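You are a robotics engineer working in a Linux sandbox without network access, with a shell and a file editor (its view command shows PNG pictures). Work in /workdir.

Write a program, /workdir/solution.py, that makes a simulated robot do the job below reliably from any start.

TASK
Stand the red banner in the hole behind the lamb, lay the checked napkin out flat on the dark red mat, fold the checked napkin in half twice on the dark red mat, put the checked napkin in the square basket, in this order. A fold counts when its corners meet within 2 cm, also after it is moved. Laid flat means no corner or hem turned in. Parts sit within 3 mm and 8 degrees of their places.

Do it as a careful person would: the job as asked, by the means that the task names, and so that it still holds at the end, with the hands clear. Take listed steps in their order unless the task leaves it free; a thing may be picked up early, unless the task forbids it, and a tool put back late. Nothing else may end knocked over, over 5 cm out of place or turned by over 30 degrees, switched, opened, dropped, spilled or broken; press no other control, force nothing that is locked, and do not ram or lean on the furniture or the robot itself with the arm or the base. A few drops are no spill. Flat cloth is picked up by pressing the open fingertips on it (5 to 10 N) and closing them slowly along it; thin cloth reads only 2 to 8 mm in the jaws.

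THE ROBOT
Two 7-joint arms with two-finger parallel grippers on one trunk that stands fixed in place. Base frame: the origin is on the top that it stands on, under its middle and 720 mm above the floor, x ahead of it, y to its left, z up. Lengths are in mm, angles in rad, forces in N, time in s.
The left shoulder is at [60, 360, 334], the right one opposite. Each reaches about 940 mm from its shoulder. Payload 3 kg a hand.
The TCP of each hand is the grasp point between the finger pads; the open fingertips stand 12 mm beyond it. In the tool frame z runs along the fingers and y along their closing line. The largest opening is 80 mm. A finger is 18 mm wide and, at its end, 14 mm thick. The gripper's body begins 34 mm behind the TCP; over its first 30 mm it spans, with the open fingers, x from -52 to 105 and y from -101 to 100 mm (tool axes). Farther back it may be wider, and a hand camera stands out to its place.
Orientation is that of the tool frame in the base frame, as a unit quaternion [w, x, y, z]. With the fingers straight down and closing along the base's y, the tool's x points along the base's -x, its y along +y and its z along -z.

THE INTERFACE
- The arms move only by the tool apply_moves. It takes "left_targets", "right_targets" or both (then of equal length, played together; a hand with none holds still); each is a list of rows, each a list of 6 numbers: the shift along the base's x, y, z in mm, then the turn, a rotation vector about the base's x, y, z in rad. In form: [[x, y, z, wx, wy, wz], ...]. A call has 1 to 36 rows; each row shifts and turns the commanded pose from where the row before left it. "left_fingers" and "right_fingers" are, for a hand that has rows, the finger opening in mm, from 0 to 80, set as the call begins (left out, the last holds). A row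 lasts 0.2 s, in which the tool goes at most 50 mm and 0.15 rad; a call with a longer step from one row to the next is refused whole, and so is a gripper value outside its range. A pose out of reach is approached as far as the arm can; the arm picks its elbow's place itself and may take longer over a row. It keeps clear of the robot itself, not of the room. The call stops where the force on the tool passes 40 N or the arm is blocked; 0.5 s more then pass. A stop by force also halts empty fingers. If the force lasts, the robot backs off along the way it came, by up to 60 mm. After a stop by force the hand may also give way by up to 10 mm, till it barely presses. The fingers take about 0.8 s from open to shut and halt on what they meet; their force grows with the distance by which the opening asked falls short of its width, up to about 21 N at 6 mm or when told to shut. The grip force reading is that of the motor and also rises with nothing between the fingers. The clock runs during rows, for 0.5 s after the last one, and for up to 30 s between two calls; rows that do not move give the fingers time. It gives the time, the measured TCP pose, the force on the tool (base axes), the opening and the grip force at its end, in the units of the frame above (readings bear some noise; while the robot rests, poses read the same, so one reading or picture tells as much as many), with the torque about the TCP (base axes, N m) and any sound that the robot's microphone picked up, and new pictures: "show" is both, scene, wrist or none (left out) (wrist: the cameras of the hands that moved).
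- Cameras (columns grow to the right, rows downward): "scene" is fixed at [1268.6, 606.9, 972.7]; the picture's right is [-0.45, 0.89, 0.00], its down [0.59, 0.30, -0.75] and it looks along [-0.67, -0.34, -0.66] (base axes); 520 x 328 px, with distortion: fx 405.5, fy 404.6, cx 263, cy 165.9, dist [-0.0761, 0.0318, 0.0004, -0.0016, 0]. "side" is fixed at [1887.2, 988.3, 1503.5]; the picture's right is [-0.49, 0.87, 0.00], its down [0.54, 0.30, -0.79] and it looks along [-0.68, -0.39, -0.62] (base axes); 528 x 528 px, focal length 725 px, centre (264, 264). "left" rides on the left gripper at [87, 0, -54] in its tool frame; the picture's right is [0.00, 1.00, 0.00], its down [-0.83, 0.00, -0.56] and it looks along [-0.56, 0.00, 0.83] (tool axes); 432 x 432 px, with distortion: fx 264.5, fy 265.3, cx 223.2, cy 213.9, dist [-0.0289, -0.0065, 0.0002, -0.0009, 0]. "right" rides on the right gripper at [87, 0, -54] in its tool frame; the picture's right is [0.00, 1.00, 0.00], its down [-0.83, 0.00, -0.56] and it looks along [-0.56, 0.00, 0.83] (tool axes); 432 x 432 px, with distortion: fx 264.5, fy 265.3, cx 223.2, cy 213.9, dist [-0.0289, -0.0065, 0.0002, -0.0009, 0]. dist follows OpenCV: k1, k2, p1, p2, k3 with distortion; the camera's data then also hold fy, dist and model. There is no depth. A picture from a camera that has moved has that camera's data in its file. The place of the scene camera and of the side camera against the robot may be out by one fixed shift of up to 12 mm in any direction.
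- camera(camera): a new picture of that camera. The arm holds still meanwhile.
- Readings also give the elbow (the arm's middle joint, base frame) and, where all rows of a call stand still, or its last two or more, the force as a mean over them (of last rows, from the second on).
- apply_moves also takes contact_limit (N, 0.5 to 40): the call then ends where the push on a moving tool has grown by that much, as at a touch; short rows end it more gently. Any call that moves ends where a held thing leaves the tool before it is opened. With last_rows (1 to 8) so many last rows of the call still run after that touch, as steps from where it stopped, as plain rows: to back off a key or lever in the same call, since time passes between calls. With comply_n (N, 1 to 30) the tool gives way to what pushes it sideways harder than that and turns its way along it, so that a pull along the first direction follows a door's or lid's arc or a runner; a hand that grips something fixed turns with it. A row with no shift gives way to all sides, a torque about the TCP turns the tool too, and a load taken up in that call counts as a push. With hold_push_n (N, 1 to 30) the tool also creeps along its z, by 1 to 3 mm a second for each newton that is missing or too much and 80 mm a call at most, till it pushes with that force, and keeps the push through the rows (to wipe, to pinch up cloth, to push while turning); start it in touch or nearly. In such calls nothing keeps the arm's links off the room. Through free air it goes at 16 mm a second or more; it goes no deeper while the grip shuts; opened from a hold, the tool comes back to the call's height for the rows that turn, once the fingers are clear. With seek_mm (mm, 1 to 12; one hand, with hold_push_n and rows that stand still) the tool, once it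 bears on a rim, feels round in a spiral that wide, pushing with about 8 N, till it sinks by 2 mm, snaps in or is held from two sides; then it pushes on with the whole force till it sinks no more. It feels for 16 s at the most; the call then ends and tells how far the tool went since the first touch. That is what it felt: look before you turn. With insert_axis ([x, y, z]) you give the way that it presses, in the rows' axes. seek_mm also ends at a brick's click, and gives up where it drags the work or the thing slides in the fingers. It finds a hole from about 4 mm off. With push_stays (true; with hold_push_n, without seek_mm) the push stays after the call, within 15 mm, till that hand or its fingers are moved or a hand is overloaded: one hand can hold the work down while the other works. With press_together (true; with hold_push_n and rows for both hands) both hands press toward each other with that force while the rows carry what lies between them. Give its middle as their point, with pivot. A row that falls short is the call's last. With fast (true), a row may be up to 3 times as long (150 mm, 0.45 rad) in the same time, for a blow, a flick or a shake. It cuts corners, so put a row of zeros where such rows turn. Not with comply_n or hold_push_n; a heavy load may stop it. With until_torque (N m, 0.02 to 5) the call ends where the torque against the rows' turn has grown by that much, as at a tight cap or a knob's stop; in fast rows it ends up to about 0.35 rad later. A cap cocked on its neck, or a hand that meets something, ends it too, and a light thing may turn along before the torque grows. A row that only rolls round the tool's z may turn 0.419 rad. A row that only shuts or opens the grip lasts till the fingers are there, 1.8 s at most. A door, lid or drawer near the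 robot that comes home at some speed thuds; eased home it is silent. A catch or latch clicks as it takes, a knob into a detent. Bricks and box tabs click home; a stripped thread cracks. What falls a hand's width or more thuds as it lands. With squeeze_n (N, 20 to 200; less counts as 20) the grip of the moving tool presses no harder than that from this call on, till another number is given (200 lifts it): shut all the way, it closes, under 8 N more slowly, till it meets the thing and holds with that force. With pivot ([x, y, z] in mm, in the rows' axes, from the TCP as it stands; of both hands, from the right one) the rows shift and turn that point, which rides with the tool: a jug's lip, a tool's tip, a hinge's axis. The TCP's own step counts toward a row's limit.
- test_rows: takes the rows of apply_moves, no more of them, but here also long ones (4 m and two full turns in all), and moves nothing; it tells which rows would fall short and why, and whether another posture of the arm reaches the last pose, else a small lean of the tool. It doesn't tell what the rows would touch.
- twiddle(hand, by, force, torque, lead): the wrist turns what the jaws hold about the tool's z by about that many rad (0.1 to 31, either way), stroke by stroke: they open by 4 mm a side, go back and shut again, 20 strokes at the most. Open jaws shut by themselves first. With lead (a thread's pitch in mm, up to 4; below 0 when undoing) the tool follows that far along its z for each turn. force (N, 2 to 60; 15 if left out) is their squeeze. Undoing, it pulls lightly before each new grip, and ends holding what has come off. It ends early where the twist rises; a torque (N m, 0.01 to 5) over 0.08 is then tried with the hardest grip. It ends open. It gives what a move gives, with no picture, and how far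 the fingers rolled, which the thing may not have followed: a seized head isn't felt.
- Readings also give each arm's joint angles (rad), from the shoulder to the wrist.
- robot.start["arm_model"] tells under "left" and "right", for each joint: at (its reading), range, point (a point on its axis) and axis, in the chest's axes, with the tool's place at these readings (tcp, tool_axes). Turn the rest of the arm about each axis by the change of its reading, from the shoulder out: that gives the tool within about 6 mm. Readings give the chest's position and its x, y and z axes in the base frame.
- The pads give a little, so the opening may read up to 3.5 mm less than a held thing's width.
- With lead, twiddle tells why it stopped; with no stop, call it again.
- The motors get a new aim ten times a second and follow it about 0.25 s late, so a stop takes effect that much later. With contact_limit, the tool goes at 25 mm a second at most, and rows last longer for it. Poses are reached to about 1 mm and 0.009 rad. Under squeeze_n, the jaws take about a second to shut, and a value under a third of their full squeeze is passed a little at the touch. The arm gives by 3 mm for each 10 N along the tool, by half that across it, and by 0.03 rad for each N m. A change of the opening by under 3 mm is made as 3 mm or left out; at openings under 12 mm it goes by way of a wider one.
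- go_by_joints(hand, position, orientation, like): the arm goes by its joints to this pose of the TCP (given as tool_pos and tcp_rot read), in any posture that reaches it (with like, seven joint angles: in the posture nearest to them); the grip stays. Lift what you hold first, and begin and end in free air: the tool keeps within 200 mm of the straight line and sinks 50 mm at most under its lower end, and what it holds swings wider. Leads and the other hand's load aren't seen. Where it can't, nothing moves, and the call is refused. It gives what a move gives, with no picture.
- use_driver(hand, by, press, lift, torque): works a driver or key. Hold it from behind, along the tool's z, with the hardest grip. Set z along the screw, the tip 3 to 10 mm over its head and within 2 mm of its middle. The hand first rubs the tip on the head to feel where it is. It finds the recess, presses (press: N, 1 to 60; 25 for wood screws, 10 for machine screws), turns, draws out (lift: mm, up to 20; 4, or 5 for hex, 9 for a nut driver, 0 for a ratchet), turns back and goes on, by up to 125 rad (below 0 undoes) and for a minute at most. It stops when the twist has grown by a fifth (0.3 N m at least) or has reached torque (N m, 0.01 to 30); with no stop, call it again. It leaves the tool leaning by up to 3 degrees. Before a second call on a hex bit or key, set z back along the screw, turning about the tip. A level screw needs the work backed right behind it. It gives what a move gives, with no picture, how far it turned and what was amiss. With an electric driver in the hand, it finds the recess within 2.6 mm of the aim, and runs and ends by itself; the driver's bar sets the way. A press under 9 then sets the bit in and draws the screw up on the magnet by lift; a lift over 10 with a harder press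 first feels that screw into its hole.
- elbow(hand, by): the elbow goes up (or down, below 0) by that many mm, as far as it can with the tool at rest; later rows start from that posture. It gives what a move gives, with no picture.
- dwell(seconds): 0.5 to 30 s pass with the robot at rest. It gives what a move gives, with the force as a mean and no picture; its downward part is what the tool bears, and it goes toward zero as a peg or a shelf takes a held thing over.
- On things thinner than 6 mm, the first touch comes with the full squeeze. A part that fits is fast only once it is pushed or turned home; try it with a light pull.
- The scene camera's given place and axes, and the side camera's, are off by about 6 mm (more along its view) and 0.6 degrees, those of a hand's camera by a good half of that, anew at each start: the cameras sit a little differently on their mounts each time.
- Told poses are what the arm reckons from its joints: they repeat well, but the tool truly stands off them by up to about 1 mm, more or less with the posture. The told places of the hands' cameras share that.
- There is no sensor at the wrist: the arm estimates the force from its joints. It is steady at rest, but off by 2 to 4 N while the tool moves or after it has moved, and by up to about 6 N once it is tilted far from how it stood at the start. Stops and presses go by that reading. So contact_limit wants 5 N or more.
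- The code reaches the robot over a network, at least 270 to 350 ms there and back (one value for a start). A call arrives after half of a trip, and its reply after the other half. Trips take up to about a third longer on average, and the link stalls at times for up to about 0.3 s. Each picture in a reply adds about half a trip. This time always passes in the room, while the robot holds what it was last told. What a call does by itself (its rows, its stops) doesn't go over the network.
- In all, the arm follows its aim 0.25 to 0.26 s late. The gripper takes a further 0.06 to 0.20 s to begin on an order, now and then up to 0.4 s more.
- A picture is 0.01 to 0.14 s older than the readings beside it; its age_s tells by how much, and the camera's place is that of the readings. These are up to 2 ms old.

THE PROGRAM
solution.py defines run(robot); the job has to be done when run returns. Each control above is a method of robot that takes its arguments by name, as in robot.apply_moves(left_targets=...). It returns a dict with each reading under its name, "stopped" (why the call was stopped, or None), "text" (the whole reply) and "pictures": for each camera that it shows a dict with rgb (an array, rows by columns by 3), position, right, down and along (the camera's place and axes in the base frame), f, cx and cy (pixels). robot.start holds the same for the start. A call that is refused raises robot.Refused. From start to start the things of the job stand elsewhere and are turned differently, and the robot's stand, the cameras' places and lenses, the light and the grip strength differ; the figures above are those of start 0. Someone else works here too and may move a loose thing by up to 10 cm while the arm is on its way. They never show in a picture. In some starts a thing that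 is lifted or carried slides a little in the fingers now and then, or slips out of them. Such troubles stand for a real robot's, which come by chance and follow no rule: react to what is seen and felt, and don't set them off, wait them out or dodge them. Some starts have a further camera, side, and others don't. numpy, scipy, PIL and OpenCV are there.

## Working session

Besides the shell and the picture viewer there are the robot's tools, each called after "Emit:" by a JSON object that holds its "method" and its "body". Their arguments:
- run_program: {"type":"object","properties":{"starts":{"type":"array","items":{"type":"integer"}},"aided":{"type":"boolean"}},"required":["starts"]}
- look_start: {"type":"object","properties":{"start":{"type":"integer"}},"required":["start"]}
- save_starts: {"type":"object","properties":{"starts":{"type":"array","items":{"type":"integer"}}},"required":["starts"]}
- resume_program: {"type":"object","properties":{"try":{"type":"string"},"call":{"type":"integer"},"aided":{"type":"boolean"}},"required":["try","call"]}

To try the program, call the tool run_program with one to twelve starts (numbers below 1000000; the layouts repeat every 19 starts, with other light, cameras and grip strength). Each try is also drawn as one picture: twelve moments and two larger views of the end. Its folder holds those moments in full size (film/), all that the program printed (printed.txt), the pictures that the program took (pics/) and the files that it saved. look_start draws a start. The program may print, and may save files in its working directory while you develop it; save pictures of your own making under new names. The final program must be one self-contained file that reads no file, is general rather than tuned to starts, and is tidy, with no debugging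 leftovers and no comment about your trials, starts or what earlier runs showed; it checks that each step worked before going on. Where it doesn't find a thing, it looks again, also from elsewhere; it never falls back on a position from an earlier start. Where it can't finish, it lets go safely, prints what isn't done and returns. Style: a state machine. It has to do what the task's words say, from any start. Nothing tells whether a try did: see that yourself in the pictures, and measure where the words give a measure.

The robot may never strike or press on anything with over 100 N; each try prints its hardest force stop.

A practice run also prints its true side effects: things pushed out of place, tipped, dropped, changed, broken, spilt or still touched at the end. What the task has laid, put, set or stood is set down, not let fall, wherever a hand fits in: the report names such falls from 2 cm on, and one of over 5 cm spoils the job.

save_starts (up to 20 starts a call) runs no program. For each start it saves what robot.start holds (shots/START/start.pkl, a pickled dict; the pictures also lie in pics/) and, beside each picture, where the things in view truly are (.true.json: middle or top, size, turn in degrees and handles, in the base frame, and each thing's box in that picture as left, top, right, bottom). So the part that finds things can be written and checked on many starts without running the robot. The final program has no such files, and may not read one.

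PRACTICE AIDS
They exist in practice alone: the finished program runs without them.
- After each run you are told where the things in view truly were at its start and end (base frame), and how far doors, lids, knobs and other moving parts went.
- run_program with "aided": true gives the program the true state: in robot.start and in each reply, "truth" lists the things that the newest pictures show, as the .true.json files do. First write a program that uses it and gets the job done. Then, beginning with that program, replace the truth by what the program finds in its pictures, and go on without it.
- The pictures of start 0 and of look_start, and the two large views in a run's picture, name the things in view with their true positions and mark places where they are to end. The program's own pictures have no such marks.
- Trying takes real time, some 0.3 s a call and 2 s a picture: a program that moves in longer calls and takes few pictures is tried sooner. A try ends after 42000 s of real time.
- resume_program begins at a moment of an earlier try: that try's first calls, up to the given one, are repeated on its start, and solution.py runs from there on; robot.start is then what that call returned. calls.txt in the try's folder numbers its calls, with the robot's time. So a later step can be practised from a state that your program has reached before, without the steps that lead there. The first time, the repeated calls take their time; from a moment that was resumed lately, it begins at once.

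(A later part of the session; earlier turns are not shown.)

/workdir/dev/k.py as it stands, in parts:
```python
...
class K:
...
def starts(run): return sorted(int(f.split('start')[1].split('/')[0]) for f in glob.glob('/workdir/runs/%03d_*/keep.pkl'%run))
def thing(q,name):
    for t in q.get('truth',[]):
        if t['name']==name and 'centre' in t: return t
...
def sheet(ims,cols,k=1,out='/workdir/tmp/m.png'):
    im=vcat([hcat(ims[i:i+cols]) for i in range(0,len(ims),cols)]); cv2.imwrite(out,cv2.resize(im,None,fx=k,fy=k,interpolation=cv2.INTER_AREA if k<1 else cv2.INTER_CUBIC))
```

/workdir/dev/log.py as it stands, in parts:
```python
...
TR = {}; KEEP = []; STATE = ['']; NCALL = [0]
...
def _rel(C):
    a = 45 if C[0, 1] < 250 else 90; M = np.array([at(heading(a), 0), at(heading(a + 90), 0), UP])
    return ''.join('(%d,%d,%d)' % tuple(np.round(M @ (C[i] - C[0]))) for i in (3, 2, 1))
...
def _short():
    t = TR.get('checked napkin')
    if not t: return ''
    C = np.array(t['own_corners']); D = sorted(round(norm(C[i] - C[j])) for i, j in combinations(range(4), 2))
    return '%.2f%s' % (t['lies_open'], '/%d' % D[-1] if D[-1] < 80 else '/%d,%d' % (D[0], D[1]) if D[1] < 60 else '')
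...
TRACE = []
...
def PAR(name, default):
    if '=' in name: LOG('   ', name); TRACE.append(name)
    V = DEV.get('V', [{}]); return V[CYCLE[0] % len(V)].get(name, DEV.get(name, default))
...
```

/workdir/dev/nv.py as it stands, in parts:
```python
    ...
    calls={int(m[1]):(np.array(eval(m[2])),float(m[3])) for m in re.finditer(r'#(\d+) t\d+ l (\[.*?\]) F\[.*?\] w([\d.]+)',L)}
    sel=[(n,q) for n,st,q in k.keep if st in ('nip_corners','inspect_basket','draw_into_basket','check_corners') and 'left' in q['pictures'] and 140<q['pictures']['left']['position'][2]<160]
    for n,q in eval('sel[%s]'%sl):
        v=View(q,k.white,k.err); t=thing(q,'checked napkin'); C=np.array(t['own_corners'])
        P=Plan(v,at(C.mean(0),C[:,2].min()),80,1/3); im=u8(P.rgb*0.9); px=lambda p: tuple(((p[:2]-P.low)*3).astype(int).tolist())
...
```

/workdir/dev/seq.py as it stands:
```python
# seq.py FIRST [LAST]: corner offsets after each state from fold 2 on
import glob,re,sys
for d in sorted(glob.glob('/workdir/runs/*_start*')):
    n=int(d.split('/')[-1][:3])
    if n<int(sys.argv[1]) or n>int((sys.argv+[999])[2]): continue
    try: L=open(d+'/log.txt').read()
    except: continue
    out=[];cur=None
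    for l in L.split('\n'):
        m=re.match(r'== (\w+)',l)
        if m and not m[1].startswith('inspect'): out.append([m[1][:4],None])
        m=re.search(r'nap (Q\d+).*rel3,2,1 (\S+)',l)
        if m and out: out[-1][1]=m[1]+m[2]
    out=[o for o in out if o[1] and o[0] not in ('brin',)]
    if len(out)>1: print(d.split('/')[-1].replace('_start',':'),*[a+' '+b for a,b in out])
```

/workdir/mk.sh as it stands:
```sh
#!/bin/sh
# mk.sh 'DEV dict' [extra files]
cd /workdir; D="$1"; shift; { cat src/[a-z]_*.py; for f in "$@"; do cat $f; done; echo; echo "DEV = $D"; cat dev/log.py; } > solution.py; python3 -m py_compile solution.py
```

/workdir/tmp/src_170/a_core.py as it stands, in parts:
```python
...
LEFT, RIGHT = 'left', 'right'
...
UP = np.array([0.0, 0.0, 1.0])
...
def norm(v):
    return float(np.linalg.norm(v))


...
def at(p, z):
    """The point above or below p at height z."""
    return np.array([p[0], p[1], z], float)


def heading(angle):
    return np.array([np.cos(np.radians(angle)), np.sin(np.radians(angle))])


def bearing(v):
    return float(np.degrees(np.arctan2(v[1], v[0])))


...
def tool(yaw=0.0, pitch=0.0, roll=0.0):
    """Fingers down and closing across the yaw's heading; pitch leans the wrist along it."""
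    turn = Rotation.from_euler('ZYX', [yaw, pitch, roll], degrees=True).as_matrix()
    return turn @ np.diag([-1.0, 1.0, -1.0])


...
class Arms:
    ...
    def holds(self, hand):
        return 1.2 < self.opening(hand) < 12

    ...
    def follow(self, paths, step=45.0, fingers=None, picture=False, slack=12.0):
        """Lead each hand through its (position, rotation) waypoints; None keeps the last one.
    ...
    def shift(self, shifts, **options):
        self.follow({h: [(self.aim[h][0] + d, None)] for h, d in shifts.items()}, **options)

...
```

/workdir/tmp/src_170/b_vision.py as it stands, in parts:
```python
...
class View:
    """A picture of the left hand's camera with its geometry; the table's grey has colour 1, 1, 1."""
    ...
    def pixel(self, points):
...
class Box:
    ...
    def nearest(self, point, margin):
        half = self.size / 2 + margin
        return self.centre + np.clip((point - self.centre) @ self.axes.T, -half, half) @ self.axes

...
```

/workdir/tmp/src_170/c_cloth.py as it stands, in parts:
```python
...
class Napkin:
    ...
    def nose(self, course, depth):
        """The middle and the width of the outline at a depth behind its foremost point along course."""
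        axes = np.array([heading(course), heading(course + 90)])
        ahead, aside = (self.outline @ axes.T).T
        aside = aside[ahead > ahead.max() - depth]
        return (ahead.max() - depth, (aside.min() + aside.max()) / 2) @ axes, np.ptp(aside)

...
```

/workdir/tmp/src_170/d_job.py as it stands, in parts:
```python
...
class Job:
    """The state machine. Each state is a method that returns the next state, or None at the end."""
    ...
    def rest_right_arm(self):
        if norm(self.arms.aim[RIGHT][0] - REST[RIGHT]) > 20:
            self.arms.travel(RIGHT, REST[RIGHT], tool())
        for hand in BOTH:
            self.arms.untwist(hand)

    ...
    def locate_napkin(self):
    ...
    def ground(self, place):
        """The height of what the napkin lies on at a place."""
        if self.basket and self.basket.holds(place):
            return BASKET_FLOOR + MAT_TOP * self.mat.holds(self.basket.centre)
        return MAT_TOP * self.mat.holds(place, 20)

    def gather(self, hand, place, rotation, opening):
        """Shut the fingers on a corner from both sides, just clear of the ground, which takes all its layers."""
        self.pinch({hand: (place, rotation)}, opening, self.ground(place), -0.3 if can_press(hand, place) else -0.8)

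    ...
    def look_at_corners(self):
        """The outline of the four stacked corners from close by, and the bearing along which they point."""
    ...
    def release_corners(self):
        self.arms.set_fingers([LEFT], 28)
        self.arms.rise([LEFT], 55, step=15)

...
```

```bash
cd /workdir/dev; cat nv.py; python3 seq.py 167; cat > cc.py <<'E'
# cc.py size which RUN:starts : close-ups taken in check_corners
from k import *
ims=[]; S=int(sys.argv[1]); sl=eval('np.s_[%s]'%sys.argv[2])
for a in sys.argv[3:]:
  a=a.split(':'); run=int(a[0])
  for s in (map(int,a[1].split(',')) if len(a)>1 else starts(run)):
    k=K(run,s); Q=[(n,st,q) for n,st,q in k.keep if st in('check_corners',) and 'left' in q['pictures'] and q['pictures']['left']['position'][2]<170]
    Q=Q[sl]
    for n,st,q in Q:
        v=View(q,k.white,k.err); t=thing(q,'checked napkin'); C=np.array(t['own_corners'])
        im=np.ascontiguousarray(q['pictures']['left']['rgb'][...,::-1]); c=v.pixel(C.mean(0)).astype(int)
        im=cv2.resize(cv2.getRectSubPix(im,(200,200),(float(c[0]),float(c[1]-30))),(S,S),interpolation=cv2.INTER_CUBIC)
        for p,col in zip(C,((0,255,0),(0,0,255),(0,255,255),(255,255,0))): cv2.circle(im,tuple(((v.pixel(p)-c+(100,130))*S/200).astype(int).tolist()),3,col,-1)
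        cv2.putText(im,'%d:%d Q%d z%s'%(s,n,max(norm(p-r) for p in C for r in C),C[:,2].astype(int)),(3,14),0,0.45,(0,255,255),1); ims.append(im)
sheet(ims,1500//(S+4))
E
python3 cc.py 290 : 170
```

```text
# nv.py size RUN:starts ... : close views of the nips (before/after), true corners, tips, finger places
from k import *
import re
ims=[]; S=int(sys.argv[1]); sl=sys.argv[2]
for a in sys.argv[3:]:
  a=a.split(':'); run=int(a[0])
  for s in (map(int,a[1].split(',')) if len(a)>1 else starts(run)):
    k=K(run,s); L=open('/workdir/runs/%03d_start%d/log.txt'%(run,s)).read()
    calls={int(m[1]):(np.array(eval(m[2])),float(m[3])) for m in re.finditer(r'#(\d+) t\d+ l (\[.*?\]) F\[.*?\] w([\d.]+)',L)}
    sel=[(n,q) for n,st,q in k.keep if st in ('nip_corners','inspect_basket','draw_into_basket','check_corners') and 'left' in q['pictures'] and 140<q['pictures']['left']['position'][2]<160]
    for n,q in eval('sel[%s]'%sl):
        v=View(q,k.white,k.err); t=thing(q,'checked napkin'); C=np.array(t['own_corners'])
        P=Plan(v,at(C.mean(0),C[:,2].min()),80,1/3); im=u8(P.rgb*0.9); px=lambda p: tuple(((p[:2]-P.low)*3).astype(int).tolist())
        for p,col in zip(C,((0,255,0),(0,0,255),(0,255,255),(255,255,0))): cv2.circle(im,px(p),5,col,-1)
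        y=v.tool_rotation[:2,1]; y/=norm(y); x=left_of(y)
        low=[calls[c] for c in range(n+1,n+4) if c in calls and calls[c][0][2]<30 and calls[c][1]>20]
        if low:
            p,w=low[0]
            for sg in (1,-1): cv2.polylines(im,[np.array([px(p[:2]+sg*y*b+x*c) for b,c in ((w/2,-9),(w/2,9),(w/2+14,9),(w/2+14,-9))])],True,(255,0,255),2)
        im=cv2.warpAffine(im[::-1].copy(),cv2.getRotationMatrix2D((240,240),45,1),(480,480))[50:430,50:430]
        im=cv2.resize(im,(S,S),interpolation=cv2.INTER_AREA)
        cv2.putText(im,'%d:%d #%d Q%d'%(run,s,n,max(norm(p-r) for p in C for r in C)),(3,14),0,0.45,(0,255,255),1); ims.append(im)
sheet(ims,1400//(S+4))
167:269 fold Q21(-5,-6,0)(-13,-17,1)(-4,-16,13) nip_ Q15(-8,-4,-2)(-9,-11,7)(-5,-2,10) take Q15(-1,0,-8)(-7,-1,6)(-2,5,1) retu Q14(-4,-1,-8)(-7,-1,6)(-3,6,0)
167:270 fold Q31(-9,-13,0)(-14,-25,0)(-12,-29,1) nip_ Q23(-10,-11,1)(-11,-18,1)(-11,-20,5) take Q14(-5,-5,-1)(-6,-8,-1)(-11,-8,-1) retu Q15(-8,-6,0)(-8,-9,-1)(-12,-10,0)
167:271 fold Q26(-5,-8,1)(-15,-22,0)(-11,-21,2) nip_ Q10(-4,-3,-6)(-4,-4,-6)(-9,-5,-3) take Q16(-1,-4,-8)(-2,-5,-8)(-14,-6,-7) retu Q12(-3,-8,-7)(-3,-6,-4)(-10,-5,-5) retu Q12(-3,-8,-7)(-3,-7,-4)(-10,-5,-5)
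167:272 fold Q37(-4,-9,0)(-10,-25,1)(-1,-28,25) nip_ Q69(-4,-8,-2)(-4,-11,2)(33,-57,20) take Q70(-3,-4,-2)(-3,-6,1)(49,-48,14) retu Q70(-3,-5,-2)(-4,-6,0)(49,-49,14)
167:273 fold Q24(-6,-8,1)(-13,-21,1)(-7,-23,3) nip_ Q16(-6,-4,-5)(-6,-13,-8)(-5,-12,-4) take Q7(-1,-2,-1)(-1,-6,-3)(-4,-2,0) retu Q7(0,-2,-1)(0,-6,-3)(-3,-1,1)
167:274 fold Q24(-10,-7,0)(-19,-15,1)(-12,-13,3) nip_ Q8(-6,-1,0)(-7,-3,1)(-8,1,3) take Q9(0,1,1)(-1,4,2)(-7,6,2) retu Q8(0,1,1)(-1,3,2)(-7,5,2)
167:275 fold Q24(-4,-8,1)(-11,-21,1)(-8,-16,3) nip_ Q21(-8,-11,1)(-11,-18,0)(-13,-11,5) take Q12(-7,-1,-6)(-7,-6,-7)(-11,1,-6) retu Q13(-8,-2,-6)(-7,-7,-8)(-12,1,-5)
167:276 fold Q18(-4,-6,0)(-10,-16,2)(-5,-16,3) nip_ Q8(-5,-2,-4)(-6,-4,-5)(-6,-4,-2) take Q7(-4,-1,-3)(-3,0,-1)(-7,1,-3) retu Q9(-6,0,-4)(-5,1,-2)(-9,3,-3)
170:277 fold Q19(-5,-11,0)(-8,-17,1)(-5,-19,2) chec Q11(-4,-7,-2)(-4,-9,0)(-6,-10,0) chec Q13(-1,-10,-5)(-4,-10,-2)(-8,-10,-3) chec Q15(-2,-10,-5)(-4,-10,-2)(-10,-11,-2)
170:278 fold Q20(-6,-6,0)(-9,-18,2)(-1,-16,12) chec Q15(-1,-3,-5)(-1,-11,7)(1,-2,10) chec Q14(-4,-10,-3)(-7,-13,1)(-2,-2,1) chec Q16(-3,-10,-2)(-8,-14,2)(-11,-3,2) chec Q15(-3,-11,-2)(-7,-14,2)(-10,-4,1)
170:279 fold Q26(-7,-20,0)(-10,-24,2)(-6,-23,3) chec Q12(-2,-11,1)(-1,-11,3)(-4,-10,6) chec Q10(-1,-8,-6)(-3,-8,-4)(-6,-6,-6) chec Q11(-1,-9,-6)(-3,-10,-4)(-6,-6,-6)
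170:280 fold Q25(-6,-7,0)(-13,-16,2)(-6,-22,11) chec Q17(-3,-3,-2)(-5,-6,9)(0,-6,15) chec Q16(-6,-4,-4)(-8,-3,-3)(-9,5,10) chec Q16(-7,-4,-4)(-9,-3,-3)(-9,5,10)
170:281 fold Q25(-8,-21,0)(-12,-22,0)(-9,-22,2) chec Q12(1,-9,-9)(-1,-7,-8)(-1,-8,-4) take Q14(3,-11,-9)(-2,-5,-9)(-6,-5,-2) chec Q17(3,-10,-3)(-6,-3,-1)(-13,-3,1) chec Q17(4,-9,-4)(-5,-3,-2)(-12,-3,0)
170:282 fold Q24(-11,-14,0)(-14,-20,0)(-5,-19,15) chec Q23(-1,-6,-3)(-2,-6,-3)(1,-8,20) chec Q34(-7,-6,2)(-8,-6,2)(-25,-23,0) chec Q18(-1,-1,15)(-4,1,17)(-16,-2,8) chec Q18(-2,-2,14)(-3,0,16)(-16,-4,8)
170:283 fold Q18(-6,-6,0)(-10,-16,1)(-1,-14,3) chec Q11(-3,-1,-4)(-4,-4,-4)(2,-4,6) chec Q22(-4,-4,-6)(-8,-4,-5)(-8,-4,16) chec Q20(-6,-4,-6)(-9,-3,-5)(-8,-3,14)
170:284 fold Q23(-9,-15,0)(-17,-14,0)(-11,-20,3) chec Q10(-4,-6,-7)(-8,-3,-5)(-9,-4,0) chec Q13(1,-8,-5)(-7,-1,-4)(-11,-4,-5) chec Q14(-3,-6,-5)(-9,1,-5)(-14,-1,-3) chec Q14(-3,-6,-5)(-9,2,-5)(-14,0,-3)
170:285 fold Q26(-7,-8,0)(-17,-20,1)(-11,-16,3) chec Q11(-5,-4,-3)(-6,-8,1)(-7,-7,6) chec Q17(-2,-4,-3)(-5,-5,-2)(-15,-8,-4) chec Q19(-3,-5,-4)(-6,-6,-3)(-17,-9,-4)
170:286 fold Q26(-8,-8,0)(-19,-18,0)(-13,-21,3) chec Q8(-1,-3,-5)(-4,-3,-7)(-5,-5,0) chec Q13(-3,-8,-4)(-8,-4,-2)(-13,-3,1) chec Q14(-4,-8,-4)(-9,-4,-2)(-14,-2,2)
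```

View /workdir/tmp/m.png

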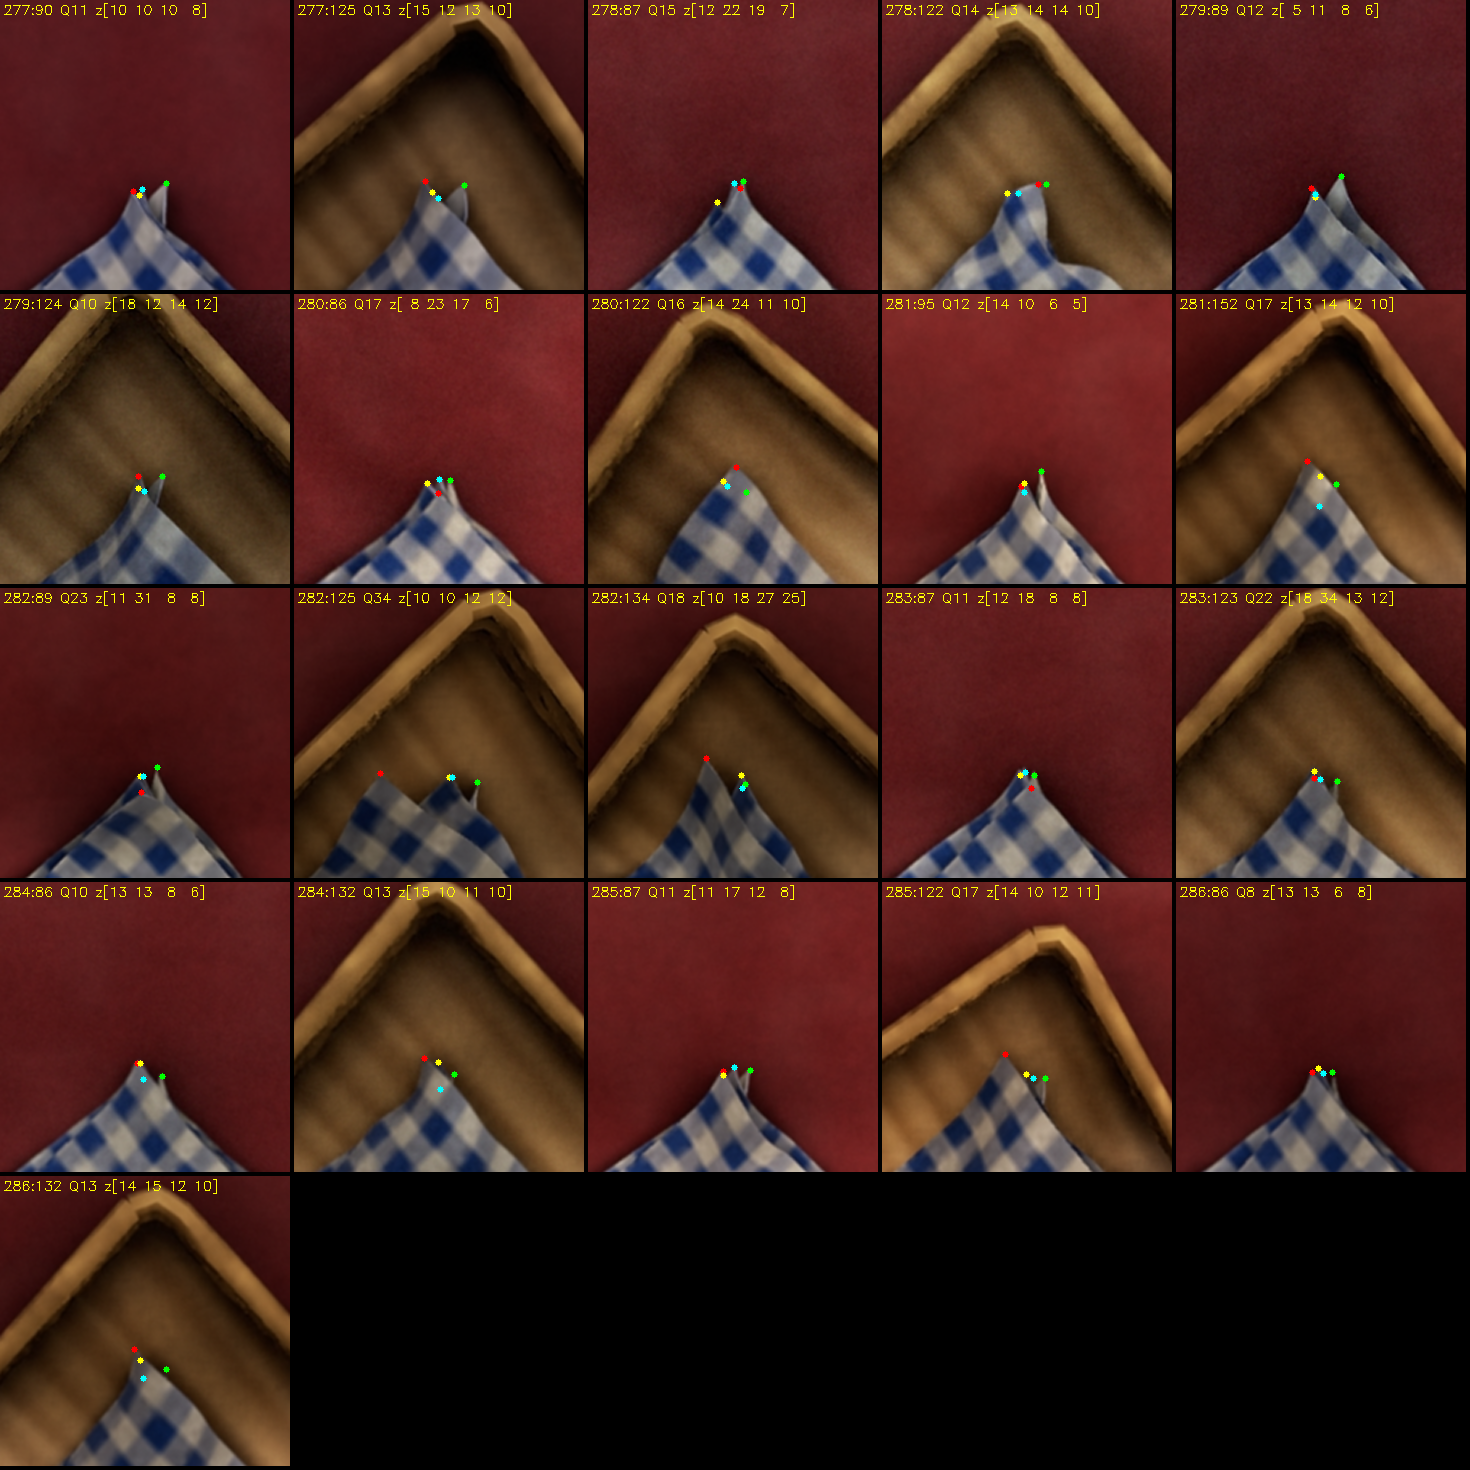

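```bash
cd /workdir; sed -n '/def look_at_corners/,/# ---- the basket/p;/def take_open_edge/,/def return_basket/p' tmp/src_167/d_job.py; grep -n "def gather" -A6 tmp/src_167/d_job.py; sed -n '/== take_open_edge/,/== inspect_basket/p' runs/167_start273/log.txt | cut -c1-160
```

```text
    def take_open_edge(self):
        """Gather both ends of the edge opposite the crease and lift the napkin by it."""
        arms, facing = self.arms, self.napkin.box.facing(RUNWAY)
        right = self.napkin.corner_toward(heading(facing - 135)).point + 14 * heading(facing + 45)
        left, _ = self.gather_tips()
        arms.follow({LEFT: [(at(left, 22), None), (at(left, 24), tool(facing - 75, -23))]}, step=5)
        self.check_holding([LEFT])
        rotation = tool(facing + 45, -12)
        arms.travel(RIGHT, at(right + 40 * heading(facing - 90), 90), rotation)
        self.pinch({RIGHT: (right, rotation)}, 56, self.ground(right), depth=-0.3)
        arms.rise([RIGHT], 22, step=5)
        ridge = Ridge(arms, norm(right - left) - 5, bearing(right - left), -20, splay=25)
        ridge.lead((left + right) / 2, facing, [(0, 26), (0, 34)], step=5)
        self.check_holding(BOTH)
        ridge.lead((left + right) / 2, facing, [(20, 90), (80, 160), (140, 205)], step=12)
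        self.check_holding(BOTH)
        return ridge

    def draw_into_basket(self):
        """Hanging from its open edge the napkin keeps its corners together; lay it in that way, crease first."""
        arms, basket = self.arms, self.basket
        ridge = self.take_open_edge()
        facing = basket.facing(ridge.turn + 90)
        ridge.turn = facing - 90
        ridge.lead(basket.centre, facing, [(75, 205), (80, 175), (80, 175), (70, 155), (20, 125), (-32, 85), (-57, 45),
                                           (-62, 24)], step=[12, 12, 12, 8, 8, 8, 8, 4])
        with suppress(Slipped):
            arms.set_fingers([RIGHT], 24)
        arms.rise([RIGHT], 100)
        arms.shift({RIGHT: at(80 * heading(ridge.turn), 50)})
        arms.go(LEFT, at(arms.aim[LEFT][0], 23), tool(facing - 45, 5))
        self.release_tips()
        self.napkin = (basket.centre, BASKET_SIDE)
        return self.inspect_basket

    def return_basket(self):
329:    def gather(self, place, rotation, opening=80):
330-        """Shut the left hand's fingers on a corner from both sides, which takes all its layers."""
331-        self.pinch({LEFT: (place, rotation)}, opening, self.ground(place), depth=PAR('gd',0.7) if can_press(LEFT, place) else -0.3)
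332-
333-    def fetch_napkin(self):
334-        """Draw the napkin over the mat by one corner, which opens the hems that trail."""
335-        arms, napkin = self.arms, self.napkin
--
469:    def gather_tips(self):
470-        """Shut the left hand on the tips of the four corners from both sides; returns its rotation."""
471-        course = self.napkin.box.facing(RUNWAY) + 135
472-        axes = np.array([heading(course), heading(course + 90)])
473-        tips = self.look_at_tips(course)
474-        PAR('e%d/%d=' % (width(tips), width(tips[:-1])) + _short(), 0)
475-        ahead, aside = (tips @ axes.T).T
== take_open_edge after call 104
  #105 t353 l [408.2, -123.1, 68.9] F[-2, 1, 0] w79.9 j-0.1 
    e2/0=0.27/17
  #106 t355 l [355.9, -127.6, 48.9] F[-1, 0, -2] w45.9 j-0.2 
  #107 t357 l [357.0, -127.6, 17.5] F[-2, 0, 2] w45.9 j-0.2 
  #108 t360 l [357.3, -127.5, 17.5] F[-2, 1, 4] w2.7 j-0.2 
  #109 t362 l [356.7, -127.4, 23.1] F[0, 1, -1] w2.7 j-0.4 
  #110 t367 r [487.7, -246.3, 90.5] F[0, -1, -1] w28.1 j-0.6 
  #111 t368 r [458.5, -219.0, 49.3] F[0, -2, 0] w55.9 j-0.4 
  #112 t371 r [458.3, -219.7, 19.0] F[0, 0, 1] w55.9 j-0.3 
  #113 t378 r [457.9, -219.6, 18.6] F[-1, 0, 1] w2.7 j-0.3 
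  #114 t379 r [458.9, -219.3, 22.3] F[-1, 0, -1] w2.7 j-0.3 
  #115 t381 l [358.3, -128.9, 33.7] F[0, 2, -1] w2.7 j-0.5 | r [457.8, -218.4, 34.7] F[0, 0, -1] w2.7 j-0.4 
  #116 t386 l [454.0, -26.3, 204.7] F[0, 0, -1] w2.7 j-0.9 | r [552.3, -116.4, 205.8] F[0, 0, 0] w2.7 j-0.4 
  #117 t394 l [549.8, 77.7, 111.3] F[0, 1, -1] w2.7 j-0.4 | r [646.5, -14.1, 111.7] F[1, 0, 0] w2.7 j-0.3 
  #118 t398 l [504.9, 30.7, 23.9] F[-1, 0, 2] w2.7 j-0.2 | r [601.7, -61.1, 24.3] F[0, -1, 1] w2.7 j-0.3 
  #119 t400 r [601.6, -61.0, 24.4] F[0, -1, 1] w23.5 j-0.3 
  #120 t401 r [601.5, -60.9, 99.8] F[-1, -2, -1] w23.5 j-0.4 
  #121 t402 r [660.0, -115.2, 150.3] F[-1, 0, -1] w23.5 j-0.4 
  #122 t404 l [504.9, 31.0, 23.6] F[-2, 0, 1] w2.7 j-0.5 
  #123 t405 l [504.9, 31.1, 23.4] F[-2, 0, 2] w27.5 j-0.5 
  #124 t407 l [504.5, 30.7, 54.0] F[-1, 1, 0] w27.5 j-0.5 
== inspect_basket after call 124
```

```bash
cd /workdir; sed -n 455,505p tmp/src_167/d_job.py; for s in 277 281 283 285 286 284; do echo $s; sed -n '/== take_open_edge/,/== inspect_basket/p' runs/170_start$s/log.txt | cut -c1-160 | grep -E "take_open|^  #" | sed -n '1p;4,7p;13,20p'; done
```

```text
        self.lay_doubled(ridge, start, RUNWAY)
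        self.napkin, self.trailing = (start + 160 * heading(RUNWAY), 220), RUNWAY + 135
        return self.inspect_napkin

    def look_at_tips(self, course):
        """The tips of the four corners: those that show from close by, and the top one, which may lie within the others."""
        place, rotation = self.napkin.corner_toward(heading(course)).point, tool(course + 180, 20)
        self.arms.travel(LEFT, at(place, 150) - rotation @ CAMERA_IN_TOOL, rotation, fingers=80, picture=True)
        close = find_napkin(self.view(), [self.mat, self.basket], self.ground(place) + 2 * CLOTH, 120, 0.5)
        if close is None:
            raise Setback("the napkin's corners are not where they were")
        hems = self.napkin.side(course + 45)
        return np.r_[close.tips(course), [hems.second.point - NAPKIN_SIDE / 2 * hems.along]]

    def gather_tips(self):
        """Shut the left hand on the tips of the four corners from both sides; returns its rotation."""
        course = self.napkin.box.facing(RUNWAY) + 135
        axes = np.array([heading(course), heading(course + 90)])
        tips = self.look_at_tips(course)
        PAR('e%d/%d=' % (width(tips), width(tips[:-1])) + _short(), 0)
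        ahead, aside = (tips @ axes.T).T
        line = np.clip(ahead.min() - 2, ahead.max() - PAR('deepest', 18), ahead.max() - 8)
        left, right = max(aside + ahead - line), min(aside - ahead + line)
        half = np.clip(left - right + 14, 46, 78) / 2
        pads = [(line, (left + right) / 2 + side) @ axes for side in (half, -half)]
        if self.basket and self.basket.holds(tips):
            pads = [self.basket.nearest(pad, -26) for pad in pads]
        place, across = np.mean(pads, 0), pads[0] - pads[1]
        rotation = tool(bearing(across) + 90, 5)
        self.pinch({LEFT: (place, rotation)}, norm(across), self.ground(place), depth=-0.3)
        return place, rotation

    def release_tips(self):
        with suppress(Slipped):
            self.arms.set_fingers([LEFT], 28)
        self.arms.rise([LEFT], 55, step=15)

    def nip_corners(self):
        """Push the tips of the four corners onto one another."""
        self.gather_tips()
        self.release_tips()
        return self.inspect_basket

    # ---- the basket

    def locate_basket(self):
        self.rest_right_arm()
        self.basket = self.search('the basket', find_basket, self.basket and self.basket.centre - (40, 0))
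        self.home = self.home or self.basket
        block = find_block(self.view())
        if block is not None:
277
== take_open_edge after call 101
  #104 t339 l [363.9, -127.8, 17.2] F[-2, -1, 1] w47.9 j-0.1 
  #105 t342 l [364.0, -127.3, 17.2] F[-3, 0, 4] w2.9 j-0.1 
  #106 t343 l [364.1, -127.4, 20.6] F[-2, -1, 0] w2.9 j-0.1 
  #107 t345 l [363.5, -127.8, 23.2] F[0, 0, 0] w2.9 j-0.4 
  #113 t363 l [364.6, -128.5, 33.3] F[-1, 1, -1] w2.9 j-0.4 | r [451.1, -219.6, 33.7] F[-1, 2, -1] w2.2 j0.4 
  #114 t368 l [462.9, -27.4, 204.1] F[0, 0, 1] w2.9 j-0.7 | r [549.1, -118.8, 205.2] F[0, 2, -1] w2.2 j0.4 
  #115 t376 l [556.3, 73.4, 111.1] F[-1, -1, 0] w2.9 j-0.4 | r [646.0, -16.0, 111.8] F[0, 2, 2] w2.2 j0.3 
  #116 t380 l [510.9, 27.5, 23.7] F[-1, 0, -1] w2.9 j-0.2 | r [601.1, -62.4, 24.1] F[0, 1, 2] w2.2 j0.3 
  #117 t382 r [600.8, -62.1, 24.1] F[0, 1, 1] w24.5 j0.3 
  #118 t383 r [601.3, -62.3, 99.9] F[0, 2, 0] w24.5 j0.4 
  #119 t385 r [658.0, -117.6, 149.9] F[-1, 2, 0] w24.5 j0.3 
  #120 t387 l [510.8, 27.2, 22.1] F[-2, -1, 0] w2.9 j-0.4 
281
== take_open_edge after call 106
  #109 t364 l [366.8, -127.5, 17.5] F[-1, -1, 1] w53.9 j-0.1 
  #110 t367 l [366.8, -127.5, 17.4] F[-1, -1, 0] w4.0 j-0.1 
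  #111 t368 l [366.7, -127.4, 20.9] F[-1, -1, 0] w3.7 j-0.1 
  #112 t370 l [366.6, -128.0, 24.2] F[-1, 0, 1] w3.7 j-0.4 
  #118 t384 l [367.6, -128.2, 33.5] F[-1, -2, 0] w3.7 j-0.4 | r [455.7, -221.5, 34.3] F[-1, -1, 0] w0.0 j-0.3 
  #119 t391 l [367.5, -128.7, 25.1] F[-1, 0, 1] w3.7 j-0.4 
  #120 t393 l [367.5, -128.7, 25.1] F[-1, 0, 1] w29.7 j-0.4 | r [455.7, -221.7, 34.2] F[-1, 0, -1] w29.9 j-0.3 
  #121 t394 l [367.5, -128.3, 89.1] F[-1, -1, 0] w29.7 j-0.5 | r [455.8, -221.5, 90.1] F[0, 2, 0] w29.9 j-0.4 
  #122 t396 l [367.8, -128.2, 89.1] F[-1, -1, 0] w80.1 j-0.5 | r [455.7, -221.6, 90.0] F[-1, 1, 1] w80.1 j-0.4 
  #123 t398 l [367.7, -128.2, 199.9] F[-1, -1, 1] w80.1 j-0.8 | r [455.4, -220.2, 200.4] F[0, -1, -1] w80.1 j-0.5 
  #124 t400 l [367.7, -128.5, 300.4] F[-1, 0, 0] w80.1 j-0.8 
  #125 untwist left [1.784, 0.25, -0.752, 2.306, -0.124, 0.387, 0.792] [-0.084, -0.239, 0.202, 2.363, 0.059, 1.014, 0.08]
283
== take_open_edge after call 98
  #101 t326 l [367.2, -131.1, 17.3] F[1, 0, 0] w49.0 j-0.1 
  #102 t329 l [367.2, -131.1, 17.4] F[1, 0, 0] w2.6 j-0.1 
  #103 t330 l [367.1, -131.1, 20.8] F[1, 0, 1] w2.6 j-0.1 
  #104 t332 l [367.6, -130.8, 23.2] F[0, 0, 0] w2.5 j-0.4 
  #110 t347 l [368.8, -131.8, 33.5] F[2, 2, -1] w2.5 j-0.4 | r [458.6, -217.2, 33.8] F[-1, 1, -2] w1.8 j-0.2 
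  #111 t352 l [465.3, -30.5, 204.4] F[-1, -2, -2] w2.5 j-0.7 | r [555.2, -116.3, 205.2] F[-2, 0, -1] w1.8 j-0.2 
  #112 t360 l [568.7, 79.1, 114.9] F[2, 2, -2] w2.5 j-0.4 | r [657.8, -8.0, 116.8] F[-1, 1, -1] w1.8 j-0.2 
  #113 t364 l [520.4, 28.5, 23.5] F[1, 1, 0] w2.5 j-0.2 | r [608.6, -58.8, 24.6] F[-1, 0, 1] w1.8 j-0.1 
  #114 t366 r [608.5, -58.8, 24.5] F[-1, 0, 1] w23.8 j-0.1 
  #115 t367 r [608.0, -58.8, 99.6] F[-1, 3, -1] w23.8 j-0.2 
  #116 t369 r [665.6, -114.6, 150.4] F[-2, 0, 0] w23.8 j-0.3 
  #117 t370 l [520.1, 28.6, 23.3] F[2, -1, 0] w2.5 j-0.4 
285
== take_open_edge after call 98
  #101 t332 l [366.5, -125.4, 17.4] F[-2, 1, 3] w50.0 j-0.0 
  #102 t335 l [366.2, -125.1, 17.3] F[-1, 2, 4] w3.6 j-0.0 
  #103 t336 l [365.9, -124.8, 20.6] F[0, 1, -1] w3.6 j-0.0 
  #104 t338 l [365.4, -125.8, 23.0] F[-1, 1, 0] w3.6 j-0.4 
  #110 t353 l [366.9, -126.2, 33.5] F[-1, 0, -2] w3.6 j-0.4 | r [449.0, -226.8, 34.3] F[0, -2, -1] w1.4 j0.4 
  #111 t358 l [463.5, -24.9, 204.3] F[-1, -1, -2] w3.6 j-0.5 | r [545.7, -125.6, 205.1] F[1, -1, -1] w1.4 j0.3 
  #112 t366 l [561.0, 80.9, 115.3] F[0, 1, -1] w3.6 j-0.3 | r [652.9, -11.2, 115.8] F[1, -1, 0] w1.4 j0.3 
  #113 t371 l [511.6, 31.8, 23.8] F[-1, 1, 4] w3.6 j-0.2 | r [603.3, -61.6, 23.7] F[0, 0, 1] w1.4 j0.3 
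  #114 t372 r [603.3, -61.5, 23.9] F[0, 0, 1] w24.4 j0.3 
  #115 t374 r [602.9, -61.2, 100.3] F[1, -1, 2] w24.4 j0.4 
  #116 t375 r [659.9, -117.8, 149.8] F[1, 0, 0] w24.4 j0.3 
  #117 t377 l [511.4, 31.6, 22.4] F[-1, 0, 2] w3.6 j-0.3 
286
== take_open_edge after call 107
  #110 t354 l [367.5, -130.6, 17.6] F[-1, 0, 3] w47.6 j0.1 
  #111 t356 l [367.4, -131.6, 17.8] F[0, -2, 2] w2.9 j0.1 
  #112 t357 l [367.8, -130.1, 21.0] F[-1, 0, -2] w2.9 j0.1 
  #113 t359 l [367.5, -130.8, 23.0] F[-1, 0, -2] w2.9 j-0.4 
  #119 t378 l [369.1, -131.3, 33.1] F[-2, 0, -4] w2.9 j-0.4 | r [455.7, -219.0, 34.8] F[1, 2, -1] w2.3 j-0.3 
  #120 t382 l [468.8, -32.7, 204.2] F[-4, -3, -2] w2.9 j-0.4 | r [555.1, -120.7, 205.5] F[0, 1, -2] w2.3 j-0.4 
  #121 t390 l [563.3, 66.9, 110.2] F[-2, 1, -3] w2.9 j-0.3 | r [650.0, -20.6, 111.9] F[2, 2, 0] w2.3 j-0.3 
  #122 t395 l [518.0, 20.9, 24.0] F[-2, 0, 1] w2.9 j-0.2 | r [604.7, -66.3, 24.6] F[1, 2, 1] w2.3 j-0.3 
  #123 t396 r [604.7, -66.1, 24.4] F[1, 1, 1] w24.4 j-0.3 
  #124 t398 r [604.7, -66.6, 100.6] F[1, 2, -1] w24.4 j-0.3 
  #125 t399 r [661.0, -123.0, 150.8] F[1, 2, -2] w24.4 j-0.4 
  #126 t401 l [517.4, 21.1, 22.8] F[-2, 0, -4] w2.9 j-0.2 
284
== take_open_edge after call 107
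  #110 t343 l [363.8, -137.4, 16.7] F[-2, 2, 1] w49.3 j0.0 
  #111 t345 l [363.7, -137.4, 16.7] F[-2, 2, 0] w2.4 j0.0 
  #112 t347 l [363.6, -137.3, 21.0] F[0, 1, 0] w2.4 j-0.0 
  #113 t349 l [363.9, -137.2, 22.7] F[0, 2, -2] w2.4 j-0.4 
  #119 t364 l [365.1, -138.5, 33.9] F[2, 2, -1] w2.4 j-0.4 | r [458.0, -221.1, 33.9] F[0, 1, 1] w2.1 j-0.2 
  #120 t368 l [460.3, -35.0, 204.9] F[-2, -2, -1] w2.4 j-0.6 | r [553.0, -118.5, 205.5] F[1, 1, 1] w2.1 j-0.3 
  #121 t376 l [553.5, 72.5, 110.4] F[2, 1, -1] w2.4 j-0.4 | r [646.7, -11.5, 111.9] F[2, 1, 0] w2.1 j-0.2 
  #122 t381 l [510.0, 24.5, 23.2] F[0, 0, 0] w2.4 j-0.2 | r [603.1, -59.2, 25.2] F[0, 1, 4] w2.1 j-0.2 
  #123 t382 r [603.3, -59.2, 25.1] F[0, 1, 4] w24.1 j-0.2 
  #124 t384 r [602.4, -59.4, 99.1] F[1, 0, 0] w24.1 j-0.2 
  #125 t385 r [662.3, -113.6, 150.0] F[1, 1, 1] w24.1 j-0.3 
  #126 t387 l [509.8, 25.3, 22.7] F[0, 1, 0] w2.4 j-0.3 
```

```bash
cd /workdir; cat > dev/x60.py <<'E'

def mark(job, tag, look=True):
    if look: job.look_at_corners()
    TRACE.append(tag + _short()[4:] + _rel(np.array(TR['checked napkin']['own_corners'])))
def gather_corners(self):
    back = PAR('b_' + STATE[0][:4], 10)
    close, course = self.look_at_corners()
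    middle, width = close.nose(course, back + 9)
    half = np.clip(width + 12, 46, 78) / 2
    pads = [middle + 9 * heading(course) + half * heading(course + turn) for turn in (90, -90)]
    if self.basket and self.basket.holds(middle):
        pads = [self.basket.nearest(pad, -26) for pad in pads]
    place, across = np.mean(pads, 0), pads[0] - pads[1]
    self.gather(LEFT, place, tool(bearing(across) + 90, 5), norm(across))
    self.arms.shift({LEFT: 4 * UP}, step=2)
    return place
Job.gather_corners = gather_corners
def pat(self):
    close, course = self.look_at_corners()
    middle, width = close.nose(course, 6); g = self.ground(middle) + 12
    self.arms.follow({LEFT: [(at(middle - 20 * heading(course), g + 45), tool(course + 180)), (None, None), (None, None)]}, fingers=0, step=15)
    self.arms.follow({LEFT: [(at(middle - 18 * heading(course), g + 26), None), (at(middle, g + 11), None), (at(middle, g + 5), None), (None, None), (None, None), (at(middle, g + 45), None)]}, step=[6, 3, 1.5, 1, 1, 6])
_lay = Job.lay_in_basket
def lay_in_basket(self):
    _lay(self); self.rest_right_arm(); self.locate_napkin(); mark(self, 'L', False)
    STATE[0] = 'bask'
    self.gather_corners(); self.release_corners(); mark(self, 'N')
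    pat(self); mark(self, 'P')
    return self.check_basket
Job.lay_in_basket = lay_in_basket
E
./mk.sh "{'stop':{'shake_out_napkin':1,'open_napkin':1,'spread_napkin':3,'lay_in_basket':3},'first':287%19,'R':[{'b_take':5,'b_bask':5},{'b_take':10,'b_bask':5},{'b_take':5,'b_bask':10}]}" dev/x60.py
```

```text
(no output)
```

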